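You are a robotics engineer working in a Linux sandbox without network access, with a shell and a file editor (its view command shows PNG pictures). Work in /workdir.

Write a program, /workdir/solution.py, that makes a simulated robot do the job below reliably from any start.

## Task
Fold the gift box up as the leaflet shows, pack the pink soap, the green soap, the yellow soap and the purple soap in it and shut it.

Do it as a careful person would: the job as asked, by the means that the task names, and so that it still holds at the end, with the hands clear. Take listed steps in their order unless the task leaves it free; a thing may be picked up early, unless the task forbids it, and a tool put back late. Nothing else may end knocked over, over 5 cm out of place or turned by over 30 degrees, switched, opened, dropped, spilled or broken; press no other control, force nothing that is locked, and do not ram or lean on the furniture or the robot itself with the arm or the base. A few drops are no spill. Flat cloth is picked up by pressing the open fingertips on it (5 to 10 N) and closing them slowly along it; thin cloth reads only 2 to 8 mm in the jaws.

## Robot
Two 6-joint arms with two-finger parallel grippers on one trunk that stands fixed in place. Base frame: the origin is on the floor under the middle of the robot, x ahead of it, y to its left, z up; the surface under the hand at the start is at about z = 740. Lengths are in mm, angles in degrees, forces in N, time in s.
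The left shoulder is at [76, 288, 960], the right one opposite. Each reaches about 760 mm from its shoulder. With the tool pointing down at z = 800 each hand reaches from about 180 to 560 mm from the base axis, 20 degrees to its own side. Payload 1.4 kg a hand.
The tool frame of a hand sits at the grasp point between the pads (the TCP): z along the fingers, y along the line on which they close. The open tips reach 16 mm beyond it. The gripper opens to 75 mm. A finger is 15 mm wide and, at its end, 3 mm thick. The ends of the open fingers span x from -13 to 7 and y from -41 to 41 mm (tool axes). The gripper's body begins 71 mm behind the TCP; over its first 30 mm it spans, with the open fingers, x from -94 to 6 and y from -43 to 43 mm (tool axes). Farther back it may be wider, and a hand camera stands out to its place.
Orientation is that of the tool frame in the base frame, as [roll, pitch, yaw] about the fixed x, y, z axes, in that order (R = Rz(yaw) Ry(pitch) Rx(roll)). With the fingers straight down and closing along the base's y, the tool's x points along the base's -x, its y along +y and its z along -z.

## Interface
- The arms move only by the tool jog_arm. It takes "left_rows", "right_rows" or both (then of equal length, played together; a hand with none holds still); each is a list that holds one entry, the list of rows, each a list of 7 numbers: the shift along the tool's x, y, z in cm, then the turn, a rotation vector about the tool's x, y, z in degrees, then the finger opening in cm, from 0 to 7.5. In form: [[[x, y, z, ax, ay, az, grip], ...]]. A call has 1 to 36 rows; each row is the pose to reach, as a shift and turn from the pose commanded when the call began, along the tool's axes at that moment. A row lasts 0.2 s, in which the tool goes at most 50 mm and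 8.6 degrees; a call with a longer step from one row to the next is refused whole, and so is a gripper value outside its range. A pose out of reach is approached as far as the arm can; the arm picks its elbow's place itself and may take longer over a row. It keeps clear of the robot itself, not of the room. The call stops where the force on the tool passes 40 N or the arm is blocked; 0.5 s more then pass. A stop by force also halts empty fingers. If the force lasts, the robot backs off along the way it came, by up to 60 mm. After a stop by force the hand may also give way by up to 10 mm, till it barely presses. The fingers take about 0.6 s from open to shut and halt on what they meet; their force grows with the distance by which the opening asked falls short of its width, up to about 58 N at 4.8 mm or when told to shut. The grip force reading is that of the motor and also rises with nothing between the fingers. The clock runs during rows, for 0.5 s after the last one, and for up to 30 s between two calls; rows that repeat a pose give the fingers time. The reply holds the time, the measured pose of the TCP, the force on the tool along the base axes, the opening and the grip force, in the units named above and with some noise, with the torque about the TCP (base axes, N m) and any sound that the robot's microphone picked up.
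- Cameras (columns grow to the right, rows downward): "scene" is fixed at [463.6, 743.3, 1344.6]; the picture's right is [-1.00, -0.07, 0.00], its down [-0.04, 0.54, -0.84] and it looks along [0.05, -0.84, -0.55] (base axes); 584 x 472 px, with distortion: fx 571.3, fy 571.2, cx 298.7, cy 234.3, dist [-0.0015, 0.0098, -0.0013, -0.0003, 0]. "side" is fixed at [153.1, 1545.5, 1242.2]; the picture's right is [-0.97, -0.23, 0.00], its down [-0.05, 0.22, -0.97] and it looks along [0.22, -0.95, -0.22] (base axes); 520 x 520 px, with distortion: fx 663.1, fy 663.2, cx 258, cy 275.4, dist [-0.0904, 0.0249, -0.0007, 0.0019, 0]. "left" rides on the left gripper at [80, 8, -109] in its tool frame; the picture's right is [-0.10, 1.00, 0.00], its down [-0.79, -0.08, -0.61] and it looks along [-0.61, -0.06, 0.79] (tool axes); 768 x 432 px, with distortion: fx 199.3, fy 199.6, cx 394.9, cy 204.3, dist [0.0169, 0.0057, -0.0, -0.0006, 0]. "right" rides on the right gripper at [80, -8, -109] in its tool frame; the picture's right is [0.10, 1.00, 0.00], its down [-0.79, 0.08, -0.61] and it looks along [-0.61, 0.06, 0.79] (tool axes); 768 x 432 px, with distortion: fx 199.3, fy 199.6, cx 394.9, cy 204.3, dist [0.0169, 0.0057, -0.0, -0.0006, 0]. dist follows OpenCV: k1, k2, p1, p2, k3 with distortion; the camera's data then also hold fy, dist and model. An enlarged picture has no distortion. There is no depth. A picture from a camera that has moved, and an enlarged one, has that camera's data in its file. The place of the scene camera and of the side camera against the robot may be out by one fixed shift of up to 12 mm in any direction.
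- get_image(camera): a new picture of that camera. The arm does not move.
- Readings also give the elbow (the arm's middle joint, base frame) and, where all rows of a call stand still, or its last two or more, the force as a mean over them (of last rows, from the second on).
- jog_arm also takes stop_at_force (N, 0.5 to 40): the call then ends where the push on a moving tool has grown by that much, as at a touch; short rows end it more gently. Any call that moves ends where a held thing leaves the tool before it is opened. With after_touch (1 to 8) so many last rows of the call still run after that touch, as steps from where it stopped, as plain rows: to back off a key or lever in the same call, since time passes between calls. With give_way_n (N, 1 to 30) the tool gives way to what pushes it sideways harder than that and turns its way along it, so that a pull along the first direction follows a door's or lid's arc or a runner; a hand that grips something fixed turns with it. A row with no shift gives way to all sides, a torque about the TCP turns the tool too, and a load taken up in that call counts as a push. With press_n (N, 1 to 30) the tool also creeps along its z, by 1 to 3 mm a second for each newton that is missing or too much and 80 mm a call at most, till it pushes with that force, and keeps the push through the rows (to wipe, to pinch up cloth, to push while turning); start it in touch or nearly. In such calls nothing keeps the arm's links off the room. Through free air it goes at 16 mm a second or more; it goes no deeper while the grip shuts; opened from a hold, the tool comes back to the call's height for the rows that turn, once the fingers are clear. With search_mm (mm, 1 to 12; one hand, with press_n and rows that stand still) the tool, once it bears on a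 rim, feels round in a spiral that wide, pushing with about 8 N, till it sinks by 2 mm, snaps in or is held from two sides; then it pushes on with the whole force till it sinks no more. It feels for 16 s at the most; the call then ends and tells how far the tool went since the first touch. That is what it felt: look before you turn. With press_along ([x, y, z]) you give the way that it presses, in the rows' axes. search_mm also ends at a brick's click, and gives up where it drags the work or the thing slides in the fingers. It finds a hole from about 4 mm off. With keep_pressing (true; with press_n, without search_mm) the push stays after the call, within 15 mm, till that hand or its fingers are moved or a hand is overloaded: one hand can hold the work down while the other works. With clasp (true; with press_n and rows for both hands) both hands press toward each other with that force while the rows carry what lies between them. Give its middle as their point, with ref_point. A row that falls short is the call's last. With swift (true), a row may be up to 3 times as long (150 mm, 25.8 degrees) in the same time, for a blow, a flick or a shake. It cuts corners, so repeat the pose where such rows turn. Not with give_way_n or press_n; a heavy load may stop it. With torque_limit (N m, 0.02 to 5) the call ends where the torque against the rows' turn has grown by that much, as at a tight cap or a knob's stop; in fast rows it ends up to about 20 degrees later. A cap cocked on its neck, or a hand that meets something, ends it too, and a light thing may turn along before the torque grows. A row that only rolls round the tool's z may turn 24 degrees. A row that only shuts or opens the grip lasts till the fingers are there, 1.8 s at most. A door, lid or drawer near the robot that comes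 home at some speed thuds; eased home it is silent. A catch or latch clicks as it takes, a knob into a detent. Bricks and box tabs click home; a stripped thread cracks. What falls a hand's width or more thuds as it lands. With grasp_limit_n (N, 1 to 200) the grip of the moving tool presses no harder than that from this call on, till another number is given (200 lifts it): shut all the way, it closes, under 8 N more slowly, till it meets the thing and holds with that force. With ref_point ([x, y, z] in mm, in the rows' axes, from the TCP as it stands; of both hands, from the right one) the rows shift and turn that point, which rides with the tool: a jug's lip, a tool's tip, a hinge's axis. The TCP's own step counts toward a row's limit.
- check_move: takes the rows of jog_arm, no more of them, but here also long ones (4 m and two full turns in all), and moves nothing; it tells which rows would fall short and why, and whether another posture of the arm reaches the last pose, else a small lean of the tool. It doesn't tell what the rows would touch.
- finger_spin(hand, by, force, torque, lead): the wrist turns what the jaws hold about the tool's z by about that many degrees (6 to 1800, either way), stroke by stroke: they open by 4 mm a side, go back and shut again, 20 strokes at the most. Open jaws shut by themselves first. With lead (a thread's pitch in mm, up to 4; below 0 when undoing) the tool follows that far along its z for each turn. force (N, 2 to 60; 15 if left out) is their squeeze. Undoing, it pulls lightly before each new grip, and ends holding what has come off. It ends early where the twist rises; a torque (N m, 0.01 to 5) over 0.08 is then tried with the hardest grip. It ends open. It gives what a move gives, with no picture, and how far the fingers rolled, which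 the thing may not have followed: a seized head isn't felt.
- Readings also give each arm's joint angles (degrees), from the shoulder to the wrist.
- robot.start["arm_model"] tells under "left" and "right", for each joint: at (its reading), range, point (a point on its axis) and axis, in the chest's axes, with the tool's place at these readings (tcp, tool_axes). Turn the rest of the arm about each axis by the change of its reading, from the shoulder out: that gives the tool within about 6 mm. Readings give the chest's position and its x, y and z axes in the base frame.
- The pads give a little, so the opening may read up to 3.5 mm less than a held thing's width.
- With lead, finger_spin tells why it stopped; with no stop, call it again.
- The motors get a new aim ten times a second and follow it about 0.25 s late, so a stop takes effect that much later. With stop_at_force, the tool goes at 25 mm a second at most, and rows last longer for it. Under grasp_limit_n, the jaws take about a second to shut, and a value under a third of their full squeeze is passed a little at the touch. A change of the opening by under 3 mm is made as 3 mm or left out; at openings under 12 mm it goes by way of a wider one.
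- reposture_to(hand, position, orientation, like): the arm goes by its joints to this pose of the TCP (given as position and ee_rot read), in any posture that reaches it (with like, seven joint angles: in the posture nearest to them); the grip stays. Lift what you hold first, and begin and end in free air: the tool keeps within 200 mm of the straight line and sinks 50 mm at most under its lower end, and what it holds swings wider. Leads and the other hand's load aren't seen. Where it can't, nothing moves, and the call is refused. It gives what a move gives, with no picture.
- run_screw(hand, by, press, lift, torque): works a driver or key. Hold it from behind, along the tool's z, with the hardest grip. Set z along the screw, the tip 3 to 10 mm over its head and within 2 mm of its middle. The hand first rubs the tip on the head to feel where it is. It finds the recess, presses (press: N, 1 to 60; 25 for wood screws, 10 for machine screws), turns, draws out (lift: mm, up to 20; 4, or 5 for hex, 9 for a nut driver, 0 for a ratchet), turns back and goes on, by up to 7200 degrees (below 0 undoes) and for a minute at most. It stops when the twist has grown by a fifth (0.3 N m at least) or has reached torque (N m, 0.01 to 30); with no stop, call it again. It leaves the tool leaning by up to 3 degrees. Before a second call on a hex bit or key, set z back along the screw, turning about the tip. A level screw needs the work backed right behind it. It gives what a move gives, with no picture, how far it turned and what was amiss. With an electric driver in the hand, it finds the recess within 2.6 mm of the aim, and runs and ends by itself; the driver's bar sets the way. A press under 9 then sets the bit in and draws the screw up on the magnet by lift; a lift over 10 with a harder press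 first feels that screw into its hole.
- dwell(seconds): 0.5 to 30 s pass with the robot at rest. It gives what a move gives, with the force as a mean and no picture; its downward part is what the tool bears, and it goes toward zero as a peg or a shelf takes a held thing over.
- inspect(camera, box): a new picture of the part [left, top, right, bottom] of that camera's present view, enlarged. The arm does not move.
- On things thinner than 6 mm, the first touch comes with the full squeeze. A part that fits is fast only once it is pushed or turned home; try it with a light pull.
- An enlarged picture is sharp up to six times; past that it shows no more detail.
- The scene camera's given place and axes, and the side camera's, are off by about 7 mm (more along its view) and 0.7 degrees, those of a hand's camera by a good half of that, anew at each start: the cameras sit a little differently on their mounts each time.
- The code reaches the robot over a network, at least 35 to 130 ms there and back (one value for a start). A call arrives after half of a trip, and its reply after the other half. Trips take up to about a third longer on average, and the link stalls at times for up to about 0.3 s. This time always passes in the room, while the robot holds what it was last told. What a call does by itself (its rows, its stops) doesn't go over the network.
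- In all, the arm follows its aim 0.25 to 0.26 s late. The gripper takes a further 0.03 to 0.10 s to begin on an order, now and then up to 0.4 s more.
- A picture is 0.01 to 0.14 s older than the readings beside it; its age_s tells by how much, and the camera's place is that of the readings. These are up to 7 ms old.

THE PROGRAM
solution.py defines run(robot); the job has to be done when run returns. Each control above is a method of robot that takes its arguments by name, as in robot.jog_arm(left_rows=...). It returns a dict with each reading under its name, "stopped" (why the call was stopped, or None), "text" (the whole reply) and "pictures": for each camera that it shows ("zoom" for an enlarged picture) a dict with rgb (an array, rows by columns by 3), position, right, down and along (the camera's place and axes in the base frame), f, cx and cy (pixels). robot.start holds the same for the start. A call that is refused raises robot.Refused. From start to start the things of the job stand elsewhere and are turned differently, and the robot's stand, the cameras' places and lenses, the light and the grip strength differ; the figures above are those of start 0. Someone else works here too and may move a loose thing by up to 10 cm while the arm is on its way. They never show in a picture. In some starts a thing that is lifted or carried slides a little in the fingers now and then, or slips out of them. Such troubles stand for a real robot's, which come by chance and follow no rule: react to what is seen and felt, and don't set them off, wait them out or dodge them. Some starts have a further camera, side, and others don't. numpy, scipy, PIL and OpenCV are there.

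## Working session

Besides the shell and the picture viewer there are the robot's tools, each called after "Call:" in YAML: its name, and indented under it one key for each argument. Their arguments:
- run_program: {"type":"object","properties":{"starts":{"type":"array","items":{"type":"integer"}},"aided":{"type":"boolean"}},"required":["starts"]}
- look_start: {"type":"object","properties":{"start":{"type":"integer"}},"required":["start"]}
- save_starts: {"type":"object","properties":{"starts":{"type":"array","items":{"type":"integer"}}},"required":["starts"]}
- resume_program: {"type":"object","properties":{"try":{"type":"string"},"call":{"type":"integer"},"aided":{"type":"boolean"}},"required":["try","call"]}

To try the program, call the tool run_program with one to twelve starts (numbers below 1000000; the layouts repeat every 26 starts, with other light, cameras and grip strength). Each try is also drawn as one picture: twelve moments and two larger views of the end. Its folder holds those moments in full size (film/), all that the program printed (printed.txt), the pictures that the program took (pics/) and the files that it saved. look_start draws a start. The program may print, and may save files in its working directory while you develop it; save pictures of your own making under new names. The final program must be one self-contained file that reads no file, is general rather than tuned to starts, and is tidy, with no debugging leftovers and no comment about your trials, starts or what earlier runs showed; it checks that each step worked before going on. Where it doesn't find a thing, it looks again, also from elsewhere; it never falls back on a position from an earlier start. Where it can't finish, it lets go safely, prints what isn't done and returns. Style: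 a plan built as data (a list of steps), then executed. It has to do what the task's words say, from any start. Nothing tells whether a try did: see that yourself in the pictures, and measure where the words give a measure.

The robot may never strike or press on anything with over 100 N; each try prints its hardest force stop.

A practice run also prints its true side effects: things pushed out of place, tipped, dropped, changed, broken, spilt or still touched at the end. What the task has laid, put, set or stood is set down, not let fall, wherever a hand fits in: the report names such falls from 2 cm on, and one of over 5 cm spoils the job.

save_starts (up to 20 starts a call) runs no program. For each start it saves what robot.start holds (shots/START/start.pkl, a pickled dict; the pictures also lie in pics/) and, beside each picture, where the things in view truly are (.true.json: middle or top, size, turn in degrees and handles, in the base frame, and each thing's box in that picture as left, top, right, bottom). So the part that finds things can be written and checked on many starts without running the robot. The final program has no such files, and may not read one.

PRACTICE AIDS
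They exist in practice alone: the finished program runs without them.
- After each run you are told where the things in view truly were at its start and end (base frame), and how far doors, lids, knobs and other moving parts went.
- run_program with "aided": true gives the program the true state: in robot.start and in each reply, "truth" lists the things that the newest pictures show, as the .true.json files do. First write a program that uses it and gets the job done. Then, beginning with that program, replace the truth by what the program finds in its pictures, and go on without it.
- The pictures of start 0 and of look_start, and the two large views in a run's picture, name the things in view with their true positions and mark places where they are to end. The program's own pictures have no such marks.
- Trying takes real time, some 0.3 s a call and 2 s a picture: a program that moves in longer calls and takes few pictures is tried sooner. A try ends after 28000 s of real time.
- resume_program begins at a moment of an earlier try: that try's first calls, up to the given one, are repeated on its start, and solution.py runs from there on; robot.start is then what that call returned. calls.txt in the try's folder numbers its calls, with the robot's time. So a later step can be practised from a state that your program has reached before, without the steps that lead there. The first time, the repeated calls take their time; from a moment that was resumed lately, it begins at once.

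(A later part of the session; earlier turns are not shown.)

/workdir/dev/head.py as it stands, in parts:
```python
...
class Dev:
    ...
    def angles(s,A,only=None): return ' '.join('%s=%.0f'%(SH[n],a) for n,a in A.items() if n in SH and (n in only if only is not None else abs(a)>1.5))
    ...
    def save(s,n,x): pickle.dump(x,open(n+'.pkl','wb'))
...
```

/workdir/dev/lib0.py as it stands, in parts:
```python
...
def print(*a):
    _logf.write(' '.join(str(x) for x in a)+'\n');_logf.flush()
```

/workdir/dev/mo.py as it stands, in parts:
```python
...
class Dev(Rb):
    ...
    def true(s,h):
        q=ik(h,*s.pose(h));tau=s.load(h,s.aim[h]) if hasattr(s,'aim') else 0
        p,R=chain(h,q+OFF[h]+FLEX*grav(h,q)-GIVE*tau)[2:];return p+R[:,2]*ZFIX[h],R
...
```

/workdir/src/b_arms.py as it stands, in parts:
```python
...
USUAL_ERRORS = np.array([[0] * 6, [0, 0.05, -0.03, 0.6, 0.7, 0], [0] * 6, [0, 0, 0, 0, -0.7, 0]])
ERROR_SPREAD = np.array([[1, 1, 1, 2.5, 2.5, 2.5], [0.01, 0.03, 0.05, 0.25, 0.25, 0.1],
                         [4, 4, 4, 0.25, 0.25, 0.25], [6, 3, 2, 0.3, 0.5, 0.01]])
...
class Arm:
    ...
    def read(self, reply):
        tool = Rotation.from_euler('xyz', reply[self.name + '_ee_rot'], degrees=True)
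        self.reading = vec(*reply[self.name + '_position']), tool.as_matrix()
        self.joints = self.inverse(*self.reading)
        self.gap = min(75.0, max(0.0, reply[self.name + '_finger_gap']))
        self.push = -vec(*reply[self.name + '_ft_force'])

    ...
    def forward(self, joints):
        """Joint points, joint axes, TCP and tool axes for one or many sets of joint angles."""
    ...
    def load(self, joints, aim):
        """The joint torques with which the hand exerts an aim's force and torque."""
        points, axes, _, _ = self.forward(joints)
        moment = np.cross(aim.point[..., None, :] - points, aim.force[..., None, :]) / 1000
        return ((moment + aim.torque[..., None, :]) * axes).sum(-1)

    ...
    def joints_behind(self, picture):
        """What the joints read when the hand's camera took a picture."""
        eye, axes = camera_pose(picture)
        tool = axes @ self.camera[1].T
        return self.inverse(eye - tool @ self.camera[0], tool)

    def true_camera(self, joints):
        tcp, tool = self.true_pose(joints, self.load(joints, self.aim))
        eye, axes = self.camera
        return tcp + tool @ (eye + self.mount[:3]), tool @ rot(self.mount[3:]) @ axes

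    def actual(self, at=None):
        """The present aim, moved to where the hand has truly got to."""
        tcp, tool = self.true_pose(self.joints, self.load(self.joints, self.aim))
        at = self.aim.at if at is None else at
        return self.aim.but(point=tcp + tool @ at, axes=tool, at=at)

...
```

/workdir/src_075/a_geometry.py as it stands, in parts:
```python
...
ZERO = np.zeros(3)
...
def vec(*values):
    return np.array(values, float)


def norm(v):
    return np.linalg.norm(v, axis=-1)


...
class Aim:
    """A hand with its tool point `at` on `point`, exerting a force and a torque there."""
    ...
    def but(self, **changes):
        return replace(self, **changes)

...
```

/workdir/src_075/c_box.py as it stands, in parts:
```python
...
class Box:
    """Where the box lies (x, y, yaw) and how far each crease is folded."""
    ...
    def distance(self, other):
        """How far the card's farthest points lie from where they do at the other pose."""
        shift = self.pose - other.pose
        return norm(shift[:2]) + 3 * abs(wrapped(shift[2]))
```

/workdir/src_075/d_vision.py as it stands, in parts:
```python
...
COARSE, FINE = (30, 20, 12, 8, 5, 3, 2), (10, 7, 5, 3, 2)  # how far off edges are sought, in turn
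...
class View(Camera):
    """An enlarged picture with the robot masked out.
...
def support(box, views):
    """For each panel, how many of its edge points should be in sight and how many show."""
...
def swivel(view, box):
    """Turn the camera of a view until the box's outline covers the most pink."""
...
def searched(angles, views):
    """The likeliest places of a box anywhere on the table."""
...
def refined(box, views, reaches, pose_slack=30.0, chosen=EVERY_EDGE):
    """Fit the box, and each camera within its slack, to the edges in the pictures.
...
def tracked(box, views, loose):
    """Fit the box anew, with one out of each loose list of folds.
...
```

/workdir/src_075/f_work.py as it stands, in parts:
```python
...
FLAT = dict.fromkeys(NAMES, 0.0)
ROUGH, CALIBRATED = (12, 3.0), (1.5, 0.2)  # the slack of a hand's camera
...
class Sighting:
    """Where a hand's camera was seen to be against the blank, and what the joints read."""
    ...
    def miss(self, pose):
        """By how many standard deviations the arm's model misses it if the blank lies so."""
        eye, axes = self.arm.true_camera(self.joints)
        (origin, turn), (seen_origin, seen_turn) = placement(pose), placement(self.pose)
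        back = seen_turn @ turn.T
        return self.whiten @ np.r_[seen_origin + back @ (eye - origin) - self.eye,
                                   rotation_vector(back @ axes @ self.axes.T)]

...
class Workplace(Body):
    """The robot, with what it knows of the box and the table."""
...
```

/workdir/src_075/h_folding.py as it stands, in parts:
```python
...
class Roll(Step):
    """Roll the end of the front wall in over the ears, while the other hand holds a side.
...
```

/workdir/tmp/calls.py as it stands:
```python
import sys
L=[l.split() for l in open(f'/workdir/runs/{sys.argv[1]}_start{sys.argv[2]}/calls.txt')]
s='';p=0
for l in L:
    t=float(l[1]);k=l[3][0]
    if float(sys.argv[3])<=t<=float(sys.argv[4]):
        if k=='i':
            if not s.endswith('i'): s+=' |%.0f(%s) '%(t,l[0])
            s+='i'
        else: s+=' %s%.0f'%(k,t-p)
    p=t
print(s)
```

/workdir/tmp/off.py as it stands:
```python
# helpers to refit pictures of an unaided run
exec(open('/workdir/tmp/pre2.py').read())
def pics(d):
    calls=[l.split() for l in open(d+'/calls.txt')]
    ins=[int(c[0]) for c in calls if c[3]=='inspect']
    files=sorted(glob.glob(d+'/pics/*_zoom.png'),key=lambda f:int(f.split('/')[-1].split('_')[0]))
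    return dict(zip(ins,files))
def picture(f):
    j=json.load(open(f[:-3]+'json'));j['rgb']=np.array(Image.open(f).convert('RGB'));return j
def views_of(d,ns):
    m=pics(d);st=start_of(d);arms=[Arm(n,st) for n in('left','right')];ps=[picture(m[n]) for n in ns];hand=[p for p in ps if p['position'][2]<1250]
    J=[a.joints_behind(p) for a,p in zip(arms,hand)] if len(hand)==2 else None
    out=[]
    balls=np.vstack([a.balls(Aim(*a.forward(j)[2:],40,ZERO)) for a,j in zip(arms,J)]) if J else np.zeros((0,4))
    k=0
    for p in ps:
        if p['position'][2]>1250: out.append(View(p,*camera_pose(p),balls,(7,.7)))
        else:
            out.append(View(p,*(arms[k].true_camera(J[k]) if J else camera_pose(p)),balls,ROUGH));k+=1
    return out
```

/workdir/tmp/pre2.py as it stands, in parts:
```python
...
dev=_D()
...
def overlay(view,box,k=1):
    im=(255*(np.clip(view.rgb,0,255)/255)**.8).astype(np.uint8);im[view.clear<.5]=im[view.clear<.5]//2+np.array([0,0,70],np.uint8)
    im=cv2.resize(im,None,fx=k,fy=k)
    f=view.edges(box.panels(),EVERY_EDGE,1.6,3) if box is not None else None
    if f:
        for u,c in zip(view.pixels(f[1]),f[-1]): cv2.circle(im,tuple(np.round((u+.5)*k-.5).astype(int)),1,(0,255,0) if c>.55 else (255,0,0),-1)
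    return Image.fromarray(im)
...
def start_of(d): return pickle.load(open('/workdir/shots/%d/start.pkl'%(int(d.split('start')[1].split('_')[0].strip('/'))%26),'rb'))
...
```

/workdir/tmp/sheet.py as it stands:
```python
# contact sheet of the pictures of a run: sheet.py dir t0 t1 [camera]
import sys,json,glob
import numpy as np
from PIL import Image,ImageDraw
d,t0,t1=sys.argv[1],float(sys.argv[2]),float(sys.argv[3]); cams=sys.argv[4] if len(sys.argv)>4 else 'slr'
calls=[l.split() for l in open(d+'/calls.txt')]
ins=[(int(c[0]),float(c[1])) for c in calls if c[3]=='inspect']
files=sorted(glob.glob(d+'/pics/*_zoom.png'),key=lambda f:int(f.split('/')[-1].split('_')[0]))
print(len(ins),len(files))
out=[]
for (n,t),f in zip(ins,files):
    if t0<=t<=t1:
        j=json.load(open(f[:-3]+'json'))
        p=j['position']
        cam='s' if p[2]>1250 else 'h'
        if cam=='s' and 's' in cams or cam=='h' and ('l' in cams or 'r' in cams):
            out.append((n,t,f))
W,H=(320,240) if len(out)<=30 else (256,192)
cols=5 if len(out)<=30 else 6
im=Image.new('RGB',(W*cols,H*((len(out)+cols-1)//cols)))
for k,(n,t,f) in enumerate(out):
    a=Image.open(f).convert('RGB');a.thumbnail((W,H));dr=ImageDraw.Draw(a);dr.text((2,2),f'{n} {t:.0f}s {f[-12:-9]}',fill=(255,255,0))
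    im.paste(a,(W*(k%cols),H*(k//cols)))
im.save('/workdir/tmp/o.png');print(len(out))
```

View /workdir/tmp/o.png

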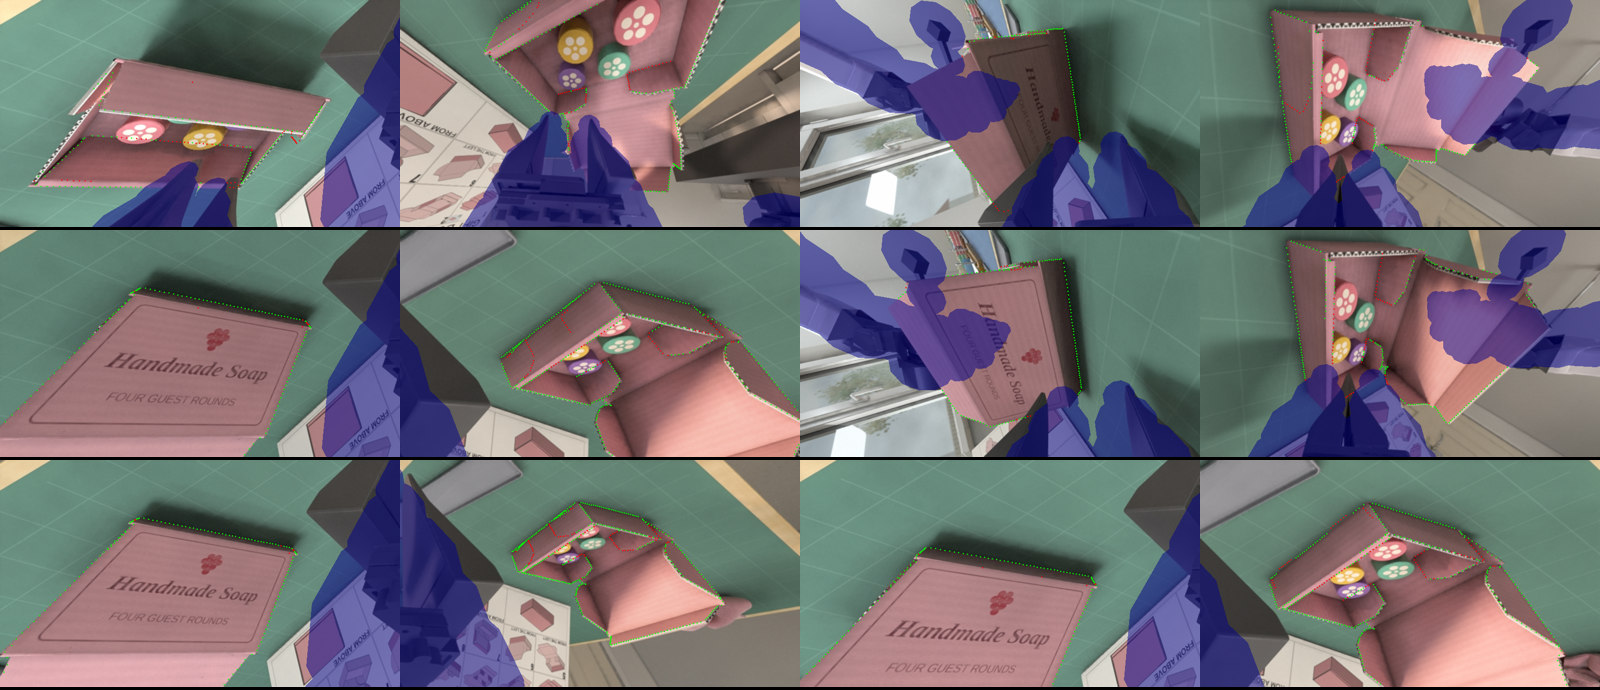

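```bash
cd /workdir && for d in runs/06[6-9]_* runs/07[23]_*; do [ -f $d/log.txt ] && echo $d $(grep -A14 '== fold the flap' $d/log.txt | grep -o 'held.*flap=[0-9]*' | grep -o 'flap=[0-9]*' | tr '\n' ' ') '| shut:' $(grep -A14 '== shut the' $d/log.txt | grep swung | grep -o '\(flap\|lid\|back wall\)=[0-9]*' | tr '\n' ' '); done; grep -A40 '== fold the flap' runs/073_start106/log.txt | cut -c1-230 | head -50; grep -A30 '== shut the' runs/073_start106/log.txt | cut -c1-230 | head -40
```

```text
runs/066_start24 flap=40 flap=54 flap=105 | shut: lid=64 flap=57
runs/066_start26 flap=41 flap=66 flap=106 | shut: lid=64 flap=56
runs/066_start35 flap=42 flap=104 | shut: lid=63 flap=57
runs/066_start39 flap=42 flap=68 flap=109 | shut:
runs/066_start43 flap=41 flap=100 | shut: lid=64 flap=52
runs/066_start48 | shut:
runs/067_start27 flap=41 flap=103 | shut: lid=64 flap=55
runs/067_start28 flap=42 flap=56 flap=101 | shut: lid=62 flap=56
runs/067_start29 flap=38 flap=103 | shut: lid=64 flap=54
runs/067_start30 flap=39 flap=67 flap=109 | shut: lid=63 flap=61
runs/067_start32 flap=42 flap=105 | shut: flap=58 lid=63
runs/067_start48 flap=42 flap=101 | shut: lid=64 flap=52
runs/068_start33 flap=41 flap=68 flap=113 | shut: lid=63 flap=62
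runs/068_start34 flap=38 flap=100 | shut: lid=63 flap=56
runs/068_start36 flap=41 flap=103 | shut: lid=65 flap=51
runs/068_start38 | shut:
runs/068_start40 flap=41 flap=97 | shut: lid=64 flap=50
runs/068_start41 flap=40 flap=103 | shut: lid=63 flap=55
runs/068_start44 | shut:
runs/068_start45 flap=41 flap=100 | shut:
runs/068_start61 | shut:
runs/069_start46 flap=41 flap=99 | shut: flap=49 lid=66
runs/069_start47 flap=37 flap=51 flap=101 | shut: lid=62 flap=56
runs/069_start49 | shut:
runs/069_start51 flap=40 flap=100 | shut: flap=50 lid=66
runs/069_start57 flap=43 flap=102 | shut: flap=55 lid=63
runs/069_start63 | shut:
runs/069_start64 flap=41 flap=56 flap=105 | shut: lid=63 flap=59
runs/069_start65 flap=40 flap=68 flap=112 | shut: lid=63 flap=61
runs/069_start68 flap=42 flap=101 | shut: lid=64 flap=54
runs/069_start70 flap=39 flap=51 flap=101 | shut: lid=62 flap=56
runs/069_start71 flap=41 flap=54 flap=106 | shut: lid=69 flap=48
runs/073_start105 flap=43 flap=101 | shut: lid=64 flap=52
runs/073_start106 flap=39 flap=52 flap=100 | shut: lid=65 flap=53
runs/073_start109 flap=41 flap=104 | shut: lid=64 flap=53
runs/073_start110 flap=40 flap=101 | shut: flap=52 lid=65
runs/073_start111 | shut:
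runs/073_start127 flap=39 flap=102 | shut: flap=52 lid=65
 959 == fold the flap up [ 484.5   80.7 -307.9] real 1547 MB 250
 959   way left [False] cost 0.0 rating [12.]
 965   look [212, 213, 214] 924 0.85 [] [ 484.3   80.7 -307.9]  err [-1.7  4.7  0.1] 
 966     settled left 0 [-0.5 -0.1  1.4]
 968     down l lag [1 -3 1] F [0 -2 -18] g 74.8 tip [-1 234 1] z [-0 -2 -57]   box -3 -4 -0
 970     squeezed l lag [2 1 1] F [0 -7 -29] g 64.9 tip [-2 229 1] z [-1 -2 -57] flap=0  box -2 -4 -0
 976     held l lag [1 -6 -3] F [-2 -5 -27] g 56.9 tip [-1 232 18] z [-1 23 -52] flap=39  box -2 -4 -0
 980   look [215, 216, 217] 925 0.85 [81] [ 483.8   81.5 -307.8] flap=19 err [-2.2  4.5  0.2] 
 980 == fold the flap up [ 483.8   81.5 -307.8] real 1576 MB 250
 980   way left [False] cost 0.0 rating [12.]
 983   look [218, 219, 220] 962 0.84 [] [ 484.    81.1 -307.8]  err [-2.   4.1  0.2] 
 984     settled left 0 [ 1.4 -0.5  0.1]
 986     down l lag [0 -1 1] F [-1 -1 -20] g 74.8 tip [-1 231 1] z [-0 -2 -57]   box -2 -4 -0
 988     squeezed l lag [2 -0 2] F [1 -6 -29] g 65.9 tip [-2 229 0] z [-1 -1 -57] flap=18  box -2 -3 -0
 996     held l lag [2 -30 -6] F [-2 -7 -28] g 35.5 tip [-2 239 17] z [-0 28 -50] flap=52  box -2 -6 -0
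1000   look [221, 222, 223] 905 0.85 [81] [ 485.    80.7 -307.8] flap=32 err [-2.   4.7  0.2] 
1000 == fold the flap up [ 485.    80.7 -307.8] real 1605 MB 250
1000   way left [False] cost 0.0 rating [12.]
1002   look [224, 225, 226] 965 0.83 [] [ 485.2   80.3 -307.8]  err [-1.8  4.3  0.2] 
1004     settled left 1 [-1.4  0.4 -0.3]
1007     down l lag [1 -3 1] F [0 -4 -19] g 74.5 tip [-1 229 1] z [0 -2 -57]   box -2 -4 -0
1009     squeezed l lag [1 1 1] F [-2 -3 -31] g 63.8 tip [-1 224 1] z [-0 -2 -57] flap=32  box -2 -3 -0
1016     held l lag [2 -6 -3] F [-0 -8 -28] g 35.1 tip [-2 215 13] z [-1 22 -53] flap=100  box -2 -3 -0
1020   look [227, 228, 229] 925 0.83 [87] [ 484.4   81.6 -307.8] flap=56 err [-1.6  4.6  0.2] 
1020 MARK 6 front=89 top=104 inner=75 flap=56 s+=89 s-=89 fe+=78 fe-=83 be+=89 be-=88 w+=91 w-=91
1020 MARK 7 front=89 top=104 inner=75 flap=56 s+=89 s-=89 fe+=78 fe-=83 be+=89 be-=88 w+=91 w-=91
1020     spotted pu [ 483. -118.]
1020     spotted gr [ 348. -142.] pu [ 483. -118.] ye [ 415. -130.]
1020     spotted gr [ 347. -143.] pi [ 281. -155.]
1020   route to [ 444.4   41.6 -337.8] holds 1 suits 3.8 of 1253 refused 0
1020 == slide to [ 444.   42. -338.] [ 484.4   81.6 -307.8] real 1675 MB 270
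1032   way right ['left side', 0, 0, True] cost -0.0 rating [12.]
1038   look [267, 268, 269] 680 0.85 [] [ 482.4   80.6 -307.8]  err [-3.6  3.6  0.2] top:89 inner:90 fe+:90 fe-:90
1039     settled right 0 [-0.5  0.5  0.1]
1048   look [270, 271, 272] 631 0.76 [] [ 441.7   39.4 -337.4]  err [-3.3  4.4  0.6] top:89 inner:90 fe+:90 fe-:90
1048 == raise the back wall [ 441.7   39.4 -337.4] real 1710 MB 270
1053   way right [90, -10] cost 2.0 rating [12.]
1053   way left [90, 0] cost 0.0 rating [12.]
1061   look [273, 274, 275] 801 0.83 [] [ 442.2   38.3 -337.5]  err [-2.8  3.3  0.5] top:89 inner:90 fe+:90 fe-:90
1065     settled right 2 [-2.1 -0.3 -4.7]
1067     settled left 1 [1.1 1.1 0.5]
1086     up l lag [0 6 -5] F [1 -2 -1] g 0.0 tip [-0 56 80] z [0 -38 -43] back=90 w-=92 lid=6 flap=56 w+=92  box 2 -8 -1
1103   look [276, 277] 835 0.77 [97] [ 445.4   38.5 -338.1] back=43 lid=-0 err [-1.6  6.5 -0.1] 
1103 MARK 8 front=89 top=96 inner=86 back=43 flap=56 s+=88 s-=90 fe+=78 fe-=80 be+=90 be-=90 w+=91 w-=92
1103 == pack the pink soap [ 445.4   38.5 -338.1] real 1805 MB 270
1103     spotted pi [ 281. -154.]
1109     spotted pi [ 279. -155.]
1112     settled right 2 [-0.7 -1.  -0.4]
1113     round lag [3.1 0.9 1.9] z 748.6 F [-1.  0. -1.] g 58.0 tilt 21 soap-tip [4. 4.] z 754 tilt 0
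1116     gripped lag [4.  1.3 3.2] z 747.3 F [-0.  0.  0.] g 37.2 tilt 21 soap-tip [1. 6.] z 754 tilt 0
1243 == shut the lid [ 443.1   36.7 -338.3] real 2087 MB 270
1249   way right [90, -10] cost 2.0 rating [12.]
1249   way left [90, 0] cost 0.0 rating [12.]
1259   look [395, 396, 397] 658 0.72 [] [ 443.7   36.2 -338.4]  err [-3.3  4.2 -0.4] fe+:90 fe-:90
1263     settled right 2 [3.1 1.1 6.6]
1264     settled left 0 [ 0.7 -0.5 -0.1]
1273     swung l lag [1 -3 5] F [2 -4 -7] g 61.7 tip [-1 31 65] z [1 -26 -51] back=89 be-=90 lid=65 flap=53 be+=90  box 1 -5 0
1277     push r lag [-4 -1 -6] F [-1 0 -1] g 0.0 tip [4 -58 97] z [10 40 -40] back=90 be-=90 w-=92 lid=73 flap=52 be+=90  box 1 -5 0
1278     push r lag [2 -8 -1] F [-1 1 -2] g 0.0 tip [-2 -46 85] z [9 40 -40] back=90 be-=90 lid=74 flap=52 be+=90  box 1 -5 0
1279     push r lag [6 -21 -6] F [9 -1 -1] g 0.0 tip [-6 -25 81] z [8 41 -39] back=90 be-=90 w-=92 lid=77 flap=52 be+=90  box 0 -8 -1
1280     push r lag [6 -24 -10] F [-1 -1 -1] g 0.0 tip [-6 -26 76] z [8 42 -38] back=90 be-=90 w-=92 lid=82 flap=52 be+=90  box 2 -15 -1
1281     push r lag [6 -26 -13] F [-4 0 0] g 0.0 tip [-6 -25 69] z [8 43 -37] back=90 be-=90 w-=92 lid=83 flap=50 be+=90  box 4 -28 -2
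1283     out l lag [1 7 12] F [0 -0 -6] g 61.7 tip [-1 18 48] z [0 -14 -56] back=87 be-=89 w-=92 lid=87 flap=37 be+=89  box 4 -28 -2
1289     home l lag [2 7 -1] F [1 -2 -10] g 61.5 tip [-2 17 53] z [-0 -2 -57] back=89 be-=90 w-=92 lid=87 flap=28 be+=90  box 4 -28 -2
1302   UNSURE [398, 399, 400] 658 0.80 [2] [ 460.7    2.7 -339.8] back=47 lid=57 flap=69 err [ 0.7 -3.3  0.2] 
1311   look [401, 402, 403] 717 0.81 [58] [ 442.5  -27.4 -312.3] back=51 lid=53 flap=52 err [-1.5  2.6  0.7] inner:92 fe-:90
1311 SETBACK there is no good place for the box
1325   look [404, 405, 406] 939 0.77 [94] [ 443.6  -29.3 -312.4] back=51 lid=52 flap=49 err [-0.4  0.7  0.6] 
1325 SETBACK there is no good place for the box
1325   look [407, 408, 409] 912 0.75 [94] [ 443.9  -29.8 -312.5] back=50 lid=52 flap=49 err [-0.1  0.2  0.5] 
1325 SETBACK there is no good place for the box
1325   look [410, 411, 412] 909 0.75 [77] [ 443.7  -29.6 -312.4] back=50 lid=52 flap=49 err [-0.3  0.4  0.6] 
1325 SETBACK there is no good place for the box
1325   look [413, 414, 415] 907 0.76 [75] [ 443.8  -29.6 -312.5] back=50 lid=52 flap=49 err [-0.2  0.4  0.5] 
1325 SETBACK there is no good place for the box
1325   look [416, 417, 418] 901 0.76 [80] [ 443.9  -29.6 -312.5] back=50 lid=53 flap=49 err [-0.1  0.4  0.5] 
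1325 SETBACK there is no good place for the box
1325   look [419, 420, 421] 904 0.77 [80] [ 443.9  -29.5 -312.5] back=50 lid=52 flap=49 err [-0.1  0.5  0.5] 
1325 STUCK it did not work to shut the lid Traceback (most recent call last):
  File "solution.py", line 2553, in run
    complete(work, *left[:2])
```

```bash
cd /workdir && python3 tmp/calls.py 075 139 700 1000 | cut -c1-1500; python3 tmp/sheet.py runs/075_start139 800 960
```

```text
 d4 j2 j2 |704(421) iii j2 |707(425) iii j1 j1 j1 j1 j2 j2 j3 j1 d4 j2 j2 |727(439) iii j2 |729(443) iii j1 j1 j1 j1 j2 j3 d4 j3 j2 |747(455) iii j9 |756(459) iii j1 j1 j2 j1 j4 j1 j1 j1 |769(470) iii j3 |772(474) iii j1 j2 j2 j3 d4 j2 j2 |787(484) iii j2 |790(488) iii j1 j2 j2 j3 j2 d4 j2 j2 |807(499) iii j2 |809(503) iii j1 j1 j1 j2 j3 d4 j3 j2 |826(514) iii j5 |832(518) iii j1 j2 j2 j3 d4 j2 j2 |847(528) iii j2 |849(532) iii j1 j2 j2 j3 j1 d4 j2 j2 |867(543) iiiiiiiiiiiiiiiiiiiiiiiiiiiiiiiiiiiiiiiiiiiiiiiiiiiiiiiiiiiiiiiiiiiiiiiiiiiiiiiiiiiiiiiiiiiiiiiii j3 |881(641) iiiiiiiiiiiiiiiiiiiiiiiiiiiiiiiiiiiiiiiiiiiiiii j6 |892(689) i j8 |900(691) iii j1 j1 j1 j2 j1 j3 j1 j2 j1 |913(703) iii j5 j3 j4 |926(709) ii j1 j1 j1 j1 j1 j2 j2 j1 j3 j2 j6 d4 j3 j1 j1 j1 j5 j4 |966(729) iiii j4 |971(734) i j1 j1 j3 j2 j6 |984(740) iii j1 j2 j1 j1 j2 |992(748) iiiiiiiiiiiiiiiiiiiiiiiiiiiiiiiiiiiiiiiiiiiiiiii
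604 604
171
```

View /workdir/tmp/o.png

```text
read_image /workdir/tmp/o.png failed: ret.returncode=1, ret.stderr=b'convert: the picture is 1536x5568 pixels; each side may be at most 4096\n'
```

```bash
cd /workdir && python3 tmp/calls.py 075 141 660 840 | cut -c1-1500; cat > tmp/f141.py <<'E'
exec(open('/workdir/tmp/off.py').read())
d='runs/075_start141'
m=pics(d);print([n for n in m if 490<n<530])
A={**FLAT,'front wall':90,'wall top':80,'inner wall':99,'right side':88,'left side':88,'right front ear':90,'left front ear':90,'right back ear':82,'left back ear':82}
ims=[];b=Box(vec(419,109,-27),A)
ns=[n for n in m if 495<n<522]
groups=[ns[i:i+3] for i in range(0,len(ns),3)]
for ns in groups:
    V=views_of(d,ns)
    for v in V: swivel(v,b)
    c,_=refined(b,V,COARSE[1:])
    due,sh=support(c,V)
    print(ns,c.pose,{k:round(v) for k,v in c.angles.items() if v},due.sum(),sh.sum(),[ (support(c,[v])[0].sum(),support(c,[v])[1].sum()) for v in V])
    ims+= [overlay(v,c) for v in V]
im=Image.new('RGB',(1590,330*len(groups)))
for k,a in enumerate(ims): a.thumbnail((530,330));im.paste(a,(530*(k%3),330*(k//3)))
im.save('tmp/o.png')
E
python3 tmp/f141.py
```

```text
 j8 |663(395) iii j1 j1 j1 j1 j1 j2 j1 j4 j1 j1 j1 |680(409) iii j5 j6 j5 |696(415) iii j1 j1 j1 j1 j1 j2 j1 j1 j5 j3 j1 j2 j1 j2 j1 j1 j1 j2 j1 j1 j2 j1 j2 j1 j1 j2 j1 j2 j1 j1 j1 j6 j6 |754(451) iii j5 |760(455) iii j1 j1 j1 j5 |768(462) iii j5 |773(466) iii j1 j1 j1 j5 |782(473) iii j5 |787(477) iii j1 j1 j1 j5 |795(484) iii j5 |801(488) iii j1 j1 j1 j5 |809(495) iii j5 |814(499) iii j1 j1 j1 j5 |823(506) iii j5 |828(510) iii j1 j1 j1 j5 |836(517) iii
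[495, 496, 497, 499, 500, 501, 506, 507, 508, 510, 511, 512, 517, 518, 519]
[496, 497, 499] [406.3 111.8 -25.7] {'front wall': 89, 'wall top': 85, 'inner wall': 97, 'right side': 89, 'left side': 89, 'right front ear': 82, 'left front ear': 81, 'right back ear': 89, 'left back ear': 89} 1247.0 940.0 [(np.float64(402.0), np.float64(354.0)), (np.float64(381.0), np.float64(275.0)), (np.float64(464.0), np.float64(311.0))]
[500, 501, 506] [439.3 112.3 -29.4] {'front wall': 89, 'wall top': 83, 'inner wall': 98, 'right side': 89, 'left side': 89, 'right front ear': 81, 'left front ear': 79, 'right back ear': 90, 'left back ear': 84} 803.0 611.0 [(np.float64(164.0), np.float64(137.0)), (np.float64(272.0), np.float64(182.0)), (np.float64(367.0), np.float64(292.0))]
[507, 508, 510] [422.7 112.2 -27.8] {'front wall': 89, 'wall top': 84, 'inner wall': 97, 'right side': 89, 'left side': 89, 'right front ear': 82, 'left front ear': 81, 'right back ear': 89, 'left back ear': 90} 1246.0 948.0 [(np.float64(403.0), np.float64(364.0)), (np.float64(381.0), np.float64(271.0)), (np.float64(462.0), np.float64(313.0))]
[511, 512, 517] [439.3 112.3 -29.5] {'front wall': 89, 'wall top': 83, 'inner wall': 98, 'right side': 89, 'left side': 89, 'right front ear': 81, 'left front ear': 81, 'right back ear': 90, 'left back ear': 82} 792.0 613.0 [(np.float64(157.0), np.float64(132.0)), (np.float64(269.0), np.float64(185.0)), (np.float64(366.0), np.float64(296.0))]
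[518, 519] [425.7 109.5 -27.7] {'front wall': 89, 'wall top': 84, 'inner wall': 97, 'right side': 89, 'left side': 89, 'right front ear': 79, 'left front ear': 81, 'right back ear': 89, 'left back ear': 89} 786.0 637.0 [(np.float64(401.0), np.float64(361.0)), (np.float64(385.0), np.float64(276.0))]
```

View /workdir/tmp/o.png

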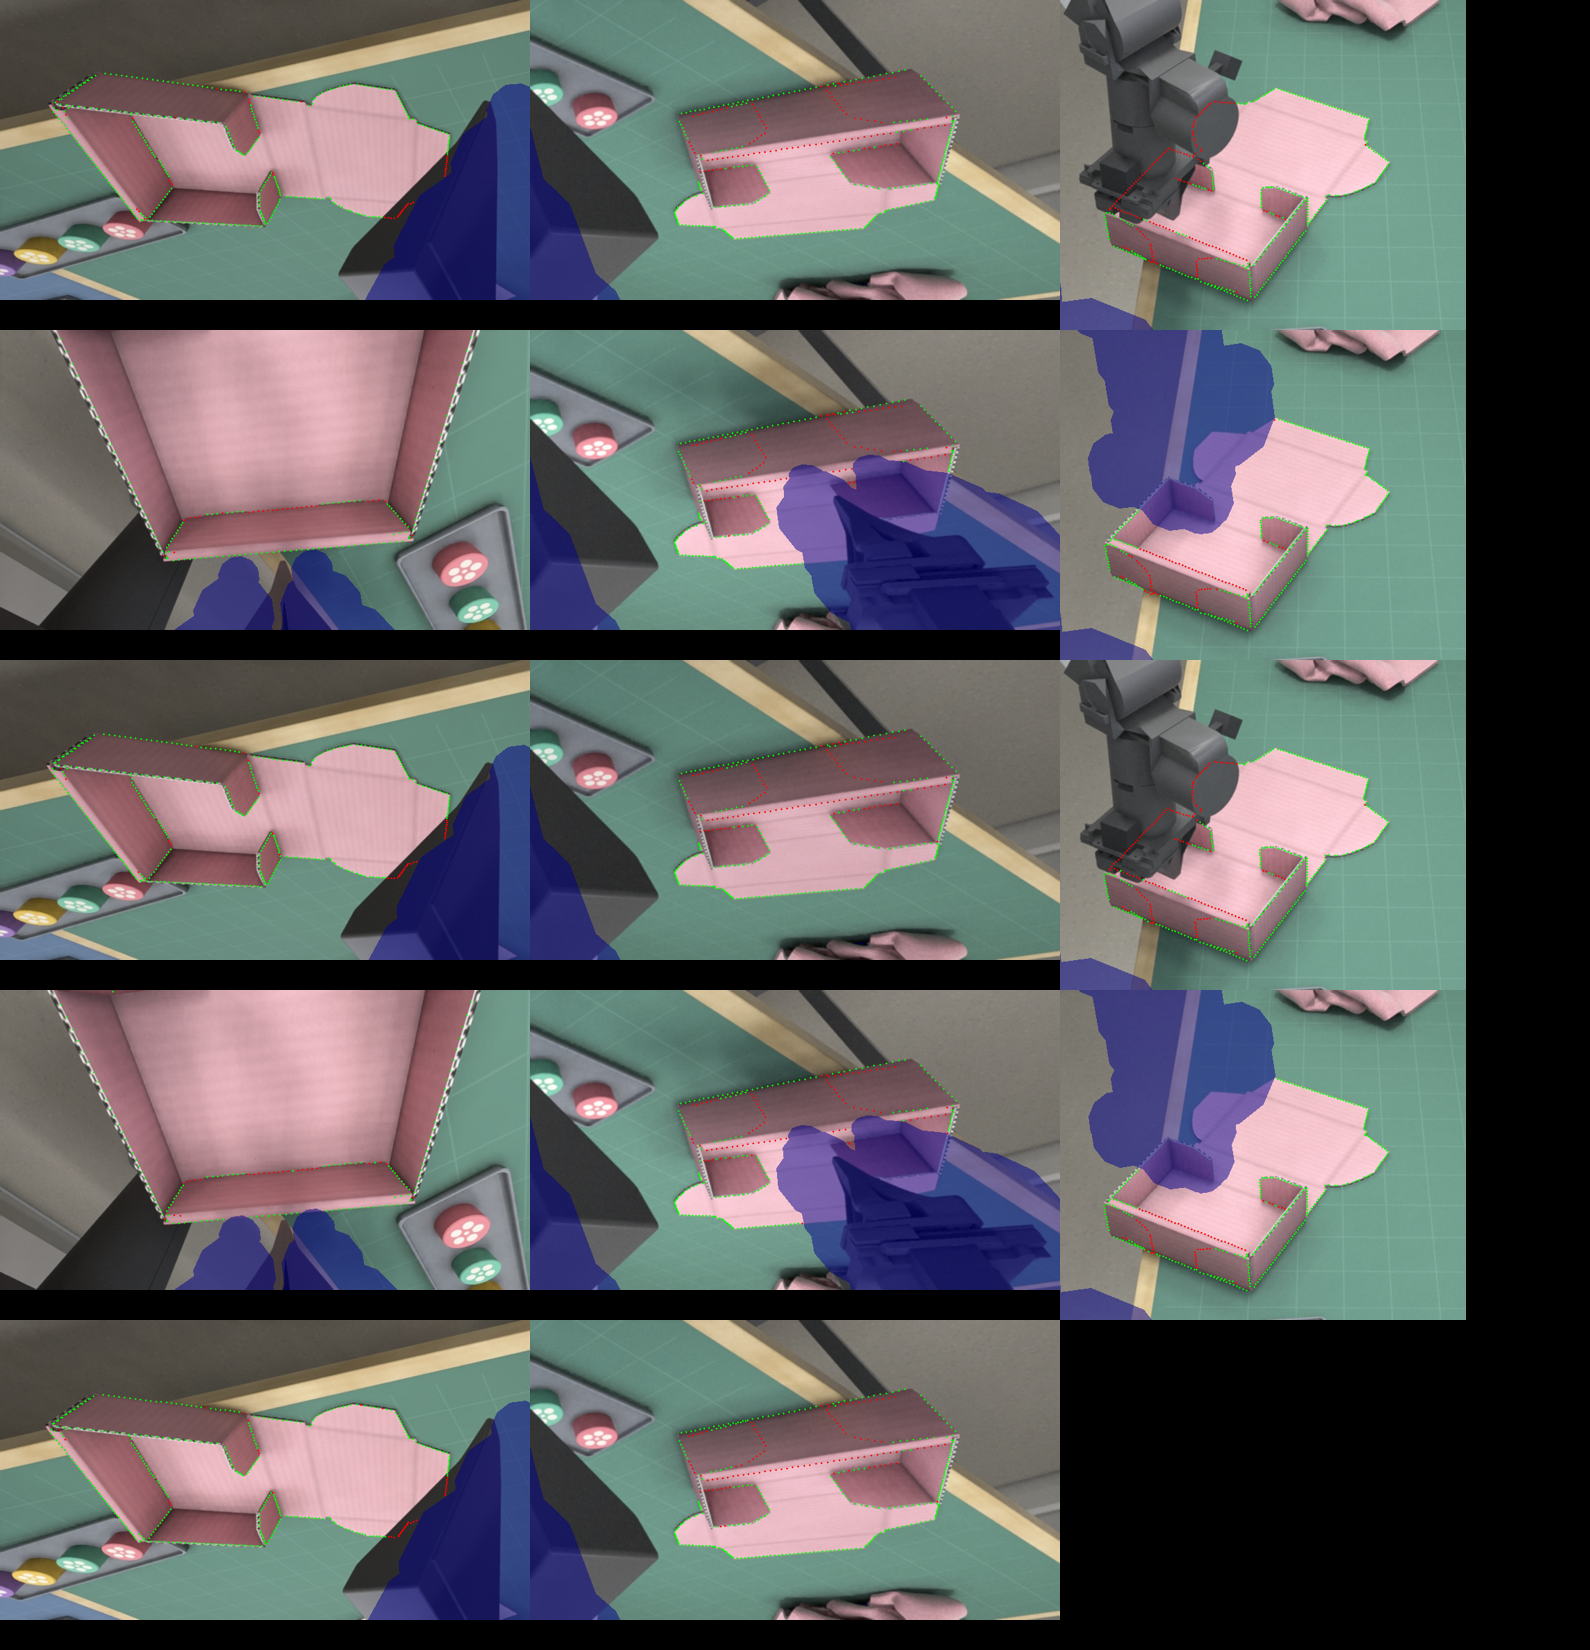

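```bash
cd /workdir && python3 tmp/calls.py 075 141 0 140 | cut -c1-1200; cat > tmp/cal141.py <<'E'
exec(open('/workdir/tmp/off.py').read())
d='runs/075_start%s'%sys.argv[1]
m=pics(d);st=start_of(d)
for n in list(m)[:40]:
    p=json.load(open(m[n][:-3]+'json'));print(n,np.round(p['position']),{k:p[k] for k in p if k not in('position','right','down','along','f','cx','cy')})
E
python3 tmp/cal141.py 141 | cut -c1-200; ls shots | tr '\n' ' '; ls runs/075_start141/pics | head -8
```

```text
 |0(1) iii j6 j2 j6 |14(7) i j3 |17(9) i j3 |20(11) i j2 |23(13) i j3 |26(15) i j3 |30(17) i j2 |32(19) i j7 |40(21) i j2 |42(23) i j2 |44(25) i j3 |47(27) i j3 |51(29) i j6 j7 |63(32) i j4 |68(34) i j3 |71(36) i j3 |74(38) i j2 |77(40) i j3 |80(42) i j3 |83(44) i j6 |89(46) i j4 |93(48) i j3 |96(50) i j3 |100(52) i j3 |103(54) i j7 |120(56) iiii j8 |128(61) iii j1 j1 j1 j1 j2 j3 j1 j1
1 [ 536. -742. 1582.] {'age_s': 0.031}
2 [ 172.  113. 1126.] {'age_s': 0.031}
3 [ 176. -478. 1097.] {'age_s': 0.055}
7 [381. 467. 920.] {'age_s': 0.039}
9 [459. 259. 977.] {'age_s': 0.056}
11 [454. 285. 894.] {'age_s': 0.039}
13 [380. 418. 956.] {'age_s': 0.046}
15 [465. 332. 923.] {'age_s': 0.03}
17 [ 328.  269. 1054.] {'age_s': 0.047}
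19 [332. 381. 984.] {'age_s': 0.054}
21 [343. 223. 940.] {'age_s': 0.041}
23 [278. 120. 987.] {'age_s': 0.025}
25 [430.  26. 890.] {'age_s': 0.035}
27 [414. 152. 949.] {'age_s': 0.028}
29 [ 478.  150. 1038.] {'age_s': 0.032}
32 [ 421. -130.  907.] {'age_s': 0.044}
34 [288. -44. 946.] {'age_s': 0.047}
36 [ 347.   50. 1024.] {'age_s': 0.041}
38 [531. -76. 961.] {'age_s': 0.035}
40 [ 505. -217.  937.] {'age_s': 0.052}
42 [ 373. -235.  930.] {'age_s': 0.045}
44 [ 342. -245.  988.] {'age_s': 0.049}
46 [ 297. -219.  913.] {'age_s': 0.036}
48 [ 419.  -31. 1029.] {'age_s': 0.05}
50 [ 278.   58. 1021.] {'age_s': 0.033}
52 [274. 133. 958.] {'age_s': 0.037}
54 [329. 147. 918.] {'age_s': 0.051}
56 [ 536. -742. 1582.] {'age_s': 0.025}
57 [ 536. -742. 1582.] {'age_s': 0.039}
58 [ 262.  388. 1074.] {'age_s': 0.028}
59 [ 199. -537. 1084.] {'age_s': 0.032}
61 [ 536. -742. 1582.] {'age_s': 0.043}
62 [470. 139. 875.] {'age_s': 0.032}
63 [ 199. -537. 1084.] {'age_s': 0.026}
73 [ 536. -742. 1582.] {'age_s': 0.041}
74 [369. 133. 900.] {'age_s': 0.03}
75 [ 199. -537. 1084.] {'age_s': 0.034}
77 [ 536. -742. 1582.] {'age_s': 0.048}
78 [382. 147. 879.] {'age_s': 0.037}
79 [ 199. -537. 1084.] {'age_s': 0.031}
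0 1 10 105 106 11 12 13 14 15 16 17 18 19 2 20 21 22 23 24 25 3 4 5 6 7 8 9 000_left.json
000_left.png
000_right.json
000_right.png
000_scene.json
000_scene.png
000_side.json
000_side.png
```

Call:
save_starts:
  starts: [141,139]

```text
shots/141: start.pkl, pics/000_scene.true.json, pics/000_right.true.json, pics/000_left.true.json, pics/000_side.true.json
shots/139: start.pkl, pics/000_scene.true.json, pics/000_right.true.json, pics/000_left.true.json, pics/000_side.true.json
```

```bash
cd /workdir && cat > tmp/cal141.py <<'E'
exec(open('/workdir/tmp/off.py').read())
N=sys.argv[1];d='runs/075_start%s'%N
m=pics(d);st=pickle.load(open(f'shots/{N}/start.pkl','rb'))
class R: start=st
w=Workplace(R)
def setj(arm,p):
    arm.joints=arm.joints_behind(p);arm.aim=Aim(*arm.forward(arm.joints)[2:],arm.gap,ZERO);arm.aim=arm.actual()
def mk(arm,p):
    balls=np.vstack([a.balls(a.actual().but(gap=a.gap)) for a in w.arms])
    return View(p,*arm.true_camera(arm.joints),balls,w.hand_slack) if arm else View(p,*w.scene,balls,w.scene_slack)
def group(ns):
    ps=[picture(m[n]) for n in ns]
    for a,p in zip(w.arms,ps[1:]): setj(a,p)
    return [mk(a,p) for a,p in zip((None,*w.arms),ps)]
V=group([1,2,3]);w.box,_=refined(searched(FLAT,V)[0],V,COARSE);print('first',w.box.pose)
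found=[]
ns=[n for n in m if 4<n<56]
setj(w.arms[1],picture(m[59]))
for k,n in enumerate(ns):
    arm=w.arms[k>=12]
    if k==12:setj(w.arms[0],picture(m[58]))
    p=picture(m[n]);setj(arm,p);v=mk(arm,p);swivel(v,w.box);box,inf=refined(w.box,[v],COARSE);due,sh=support(box,[v])
    ok=sh.sum()>max(80,.65*due.sum());print(n,arm.name,arm.joints,due.sum(),sh.sum(),ok)
    if ok:found.append(Sighting(arm,v,box.pose,inf))
def misses(values):
    for arm, errors in zip(w.arms, values[3:].reshape(2, 4, 6)):
        arm.offset, arm.sag, arm.mount, arm.foot = USUAL_ERRORS + ERROR_SPREAD * errors
    pose = w.box.pose + values[:3]
    return np.r_[values[3:], np.ravel([s.miss(pose) for s in found])]
values = least_squares(misses, np.zeros(51), loss='soft_l1', f_scale=2).x
e=norm(misses(values)[48:].reshape(-1, 6));print(e)
found=list(itertools.compress(found,e<6));values=least_squares(misses,values).x;misses(values)
print(values[3:].reshape(8,6))
w.box,w.hand_slack=Box(w.box.pose+values[:3],FLAT),CALIBRATED;print('cal',w.box.pose)
print([ (t['name'],t.get('centre'),t.get('yaw')) for t in json.load(open(f'shots/{N}/pics/000_scene.true.json')) if t['name']=='gift box'] if 1 else '')
V=group([56,58,59]);v=V[0];refined(w.box,[v],COARSE,pose_slack=.01);due,sh=support(w.box,[v]);print('scene',v.eye-w.scene[0],due.sum(),sh.sum())
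if sh.sum()>max(150,.6*due.sum()): w.scene,w.scene_slack=(v.eye,v.axes),(1.,.05)
A={**FLAT,'front wall':90,'wall top':84,'inner wall':97,'right side':88,'left side':88,'right front ear':82,'left front ear':82,'right back ear':89,'left back ear':89}
b=Box(vec(419,109,-27),A)
for a in w.arms:a.gap=0
for n0 in (415,451,455,462,466,473,477):
    V=group([n0,n0+1,n0+2]);c,lead=tracked(b,V,Roll.loose if n0 in(451,462,473) else ());print(n0,c.pose,lead,c.distance(b),dev.__dict__.get('fit'),w.arms[0].joints,{k:round(v) for k,v in c.angles.items() if v});b=c
    for k in range(3):
        V=group([n0,n0+1,n0+2]);c,_=refined(b,[V[k]],COARSE);print('     ',k,c.pose,[x.sum() for x in support(c,[V[k]])])
E
python3 tmp/cal141.py 141 | cut -c1-260
```

```text
first [581.4 180.8  40.6]
7 left [-25.6  55.4  59.8  67.6  62.1 -16.8] 337.0 322.0 True
9 left [ 6.  53.7 45.3 65.5 80.9 -0.9] 293.0 287.0 True
11 left [ 12.   39.8  88.6  22.6  92.4 -28. ] 286.0 279.0 True
13 left [-10.5  18.5 101.   37.5  63.8 -44.8] 372.0 338.0 True
15 left [  8.1  38.4  81.3  67.1  65.8 -81.9] 251.0 241.0 True
17 left [ 33.8  11.6 109.4  73.5 102.6 -62.7] 414.0 414.0 True
19 left [ 10.4  -2.4 136.6  45.7  99.  -98.6] 363.0 359.0 True
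21 left [ -8.3  16.  126.4  13.1  72.   60.8] 310.0 287.0 True
23 left [ 17.6  -6.1 127.9  41.2 103.7  85.5] 381.0 356.0 True
25 left [ 26.   34.8  96.1  38.9 115.8 106. ] 342.0 309.0 True
27 left [  9.2  43.2  71.2  78.1 110.5  74.9] 285.0 280.0 True
29 left [  2.1  33.1  83.   70.2  70.2 104.1] 322.0 313.0 True
32 right [21.6 45.9 73.1 35.4 86.8 13.8] 319.0 247.0 True
34 right [ 57.8  34.8  85.9  46.3  83.9 -26.9] 332.0 261.0 True
36 right [ 67.2  48.8  58.2  70.7 106.5 -67.4] 229.0 224.0 True
38 right [ 38.   56.3  46.7  78.9  81.4 -96.5] 264.0 261.0 True
40 right [  25.2   34.3   93.6   54.5   87.3 -107.1] 276.0 270.0 True
42 right [ 25.    9.  118.5  44.9  56.6 -83.5] 390.0 291.0 True
44 right [ 37.4  -8.  140.2  30.3  93.2 -93.6] 429.0 348.0 True
46 right [  8.5  14.2 122.8  15.1  77.5  19.3] 391.0 290.0 True
48 right [19.2 42.1 77.6 58.8 58.6 87.3] 323.0 316.0 True
50 right [ 39.8  27.2 104.5  35.8  60.1 103.2] 350.0 326.0 True
52 right [ 51.   30.3  94.7  23.1 105.2  92.5] 353.0 288.0 True
54 right [46.7 62.  46.1 49.4 93.2 69.5] 253.0 214.0 True
[1.5 1.2 2.3 0.9 1.9 1.2 2.6 1.5 1.4 1.5 2.7 1.8 1.9 3.  0.9 1.8 2.6 1.4 2.1 2.  0.9 1.  1.2 2.6]
[[ 0.8 -0.2  0.4 -0.8  1.   1.1]
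 [-0.   0.1  0.2  0.1  0.2  0. ]
 [ 1.2 -0.9 -1.2 -0.1  0.8  0. ]
 [-0.3 -0.5 -0.1 -0.7 -0.2 -0. ]
 [ 0.3 -0.3  0.8 -0.6  0.5 -0.6]
 [-0.   0.   0.1 -0.6 -0.2  0. ]
 [ 0.3  0.9  0.7  1.4 -2.6 -0.2]
 [ 0.3  0.5  0.7 -0.6  0.4  0. ]]
cal [581.9 177.4  41.1]Traceback (most recent call last):
  File "/workdir/tmp/cal141.py", line 35, in <module>
    print([ (t['name'],t.get('centre'),t.get('yaw')) for t in json.load(open(f'shots/{N}/pics/000_scene.true.json')) if t['name']=='gift box'] if 1 else '')
                                                                                                                        ~^^^^^^^^
TypeError: string indices must be integers, not 'str'
```

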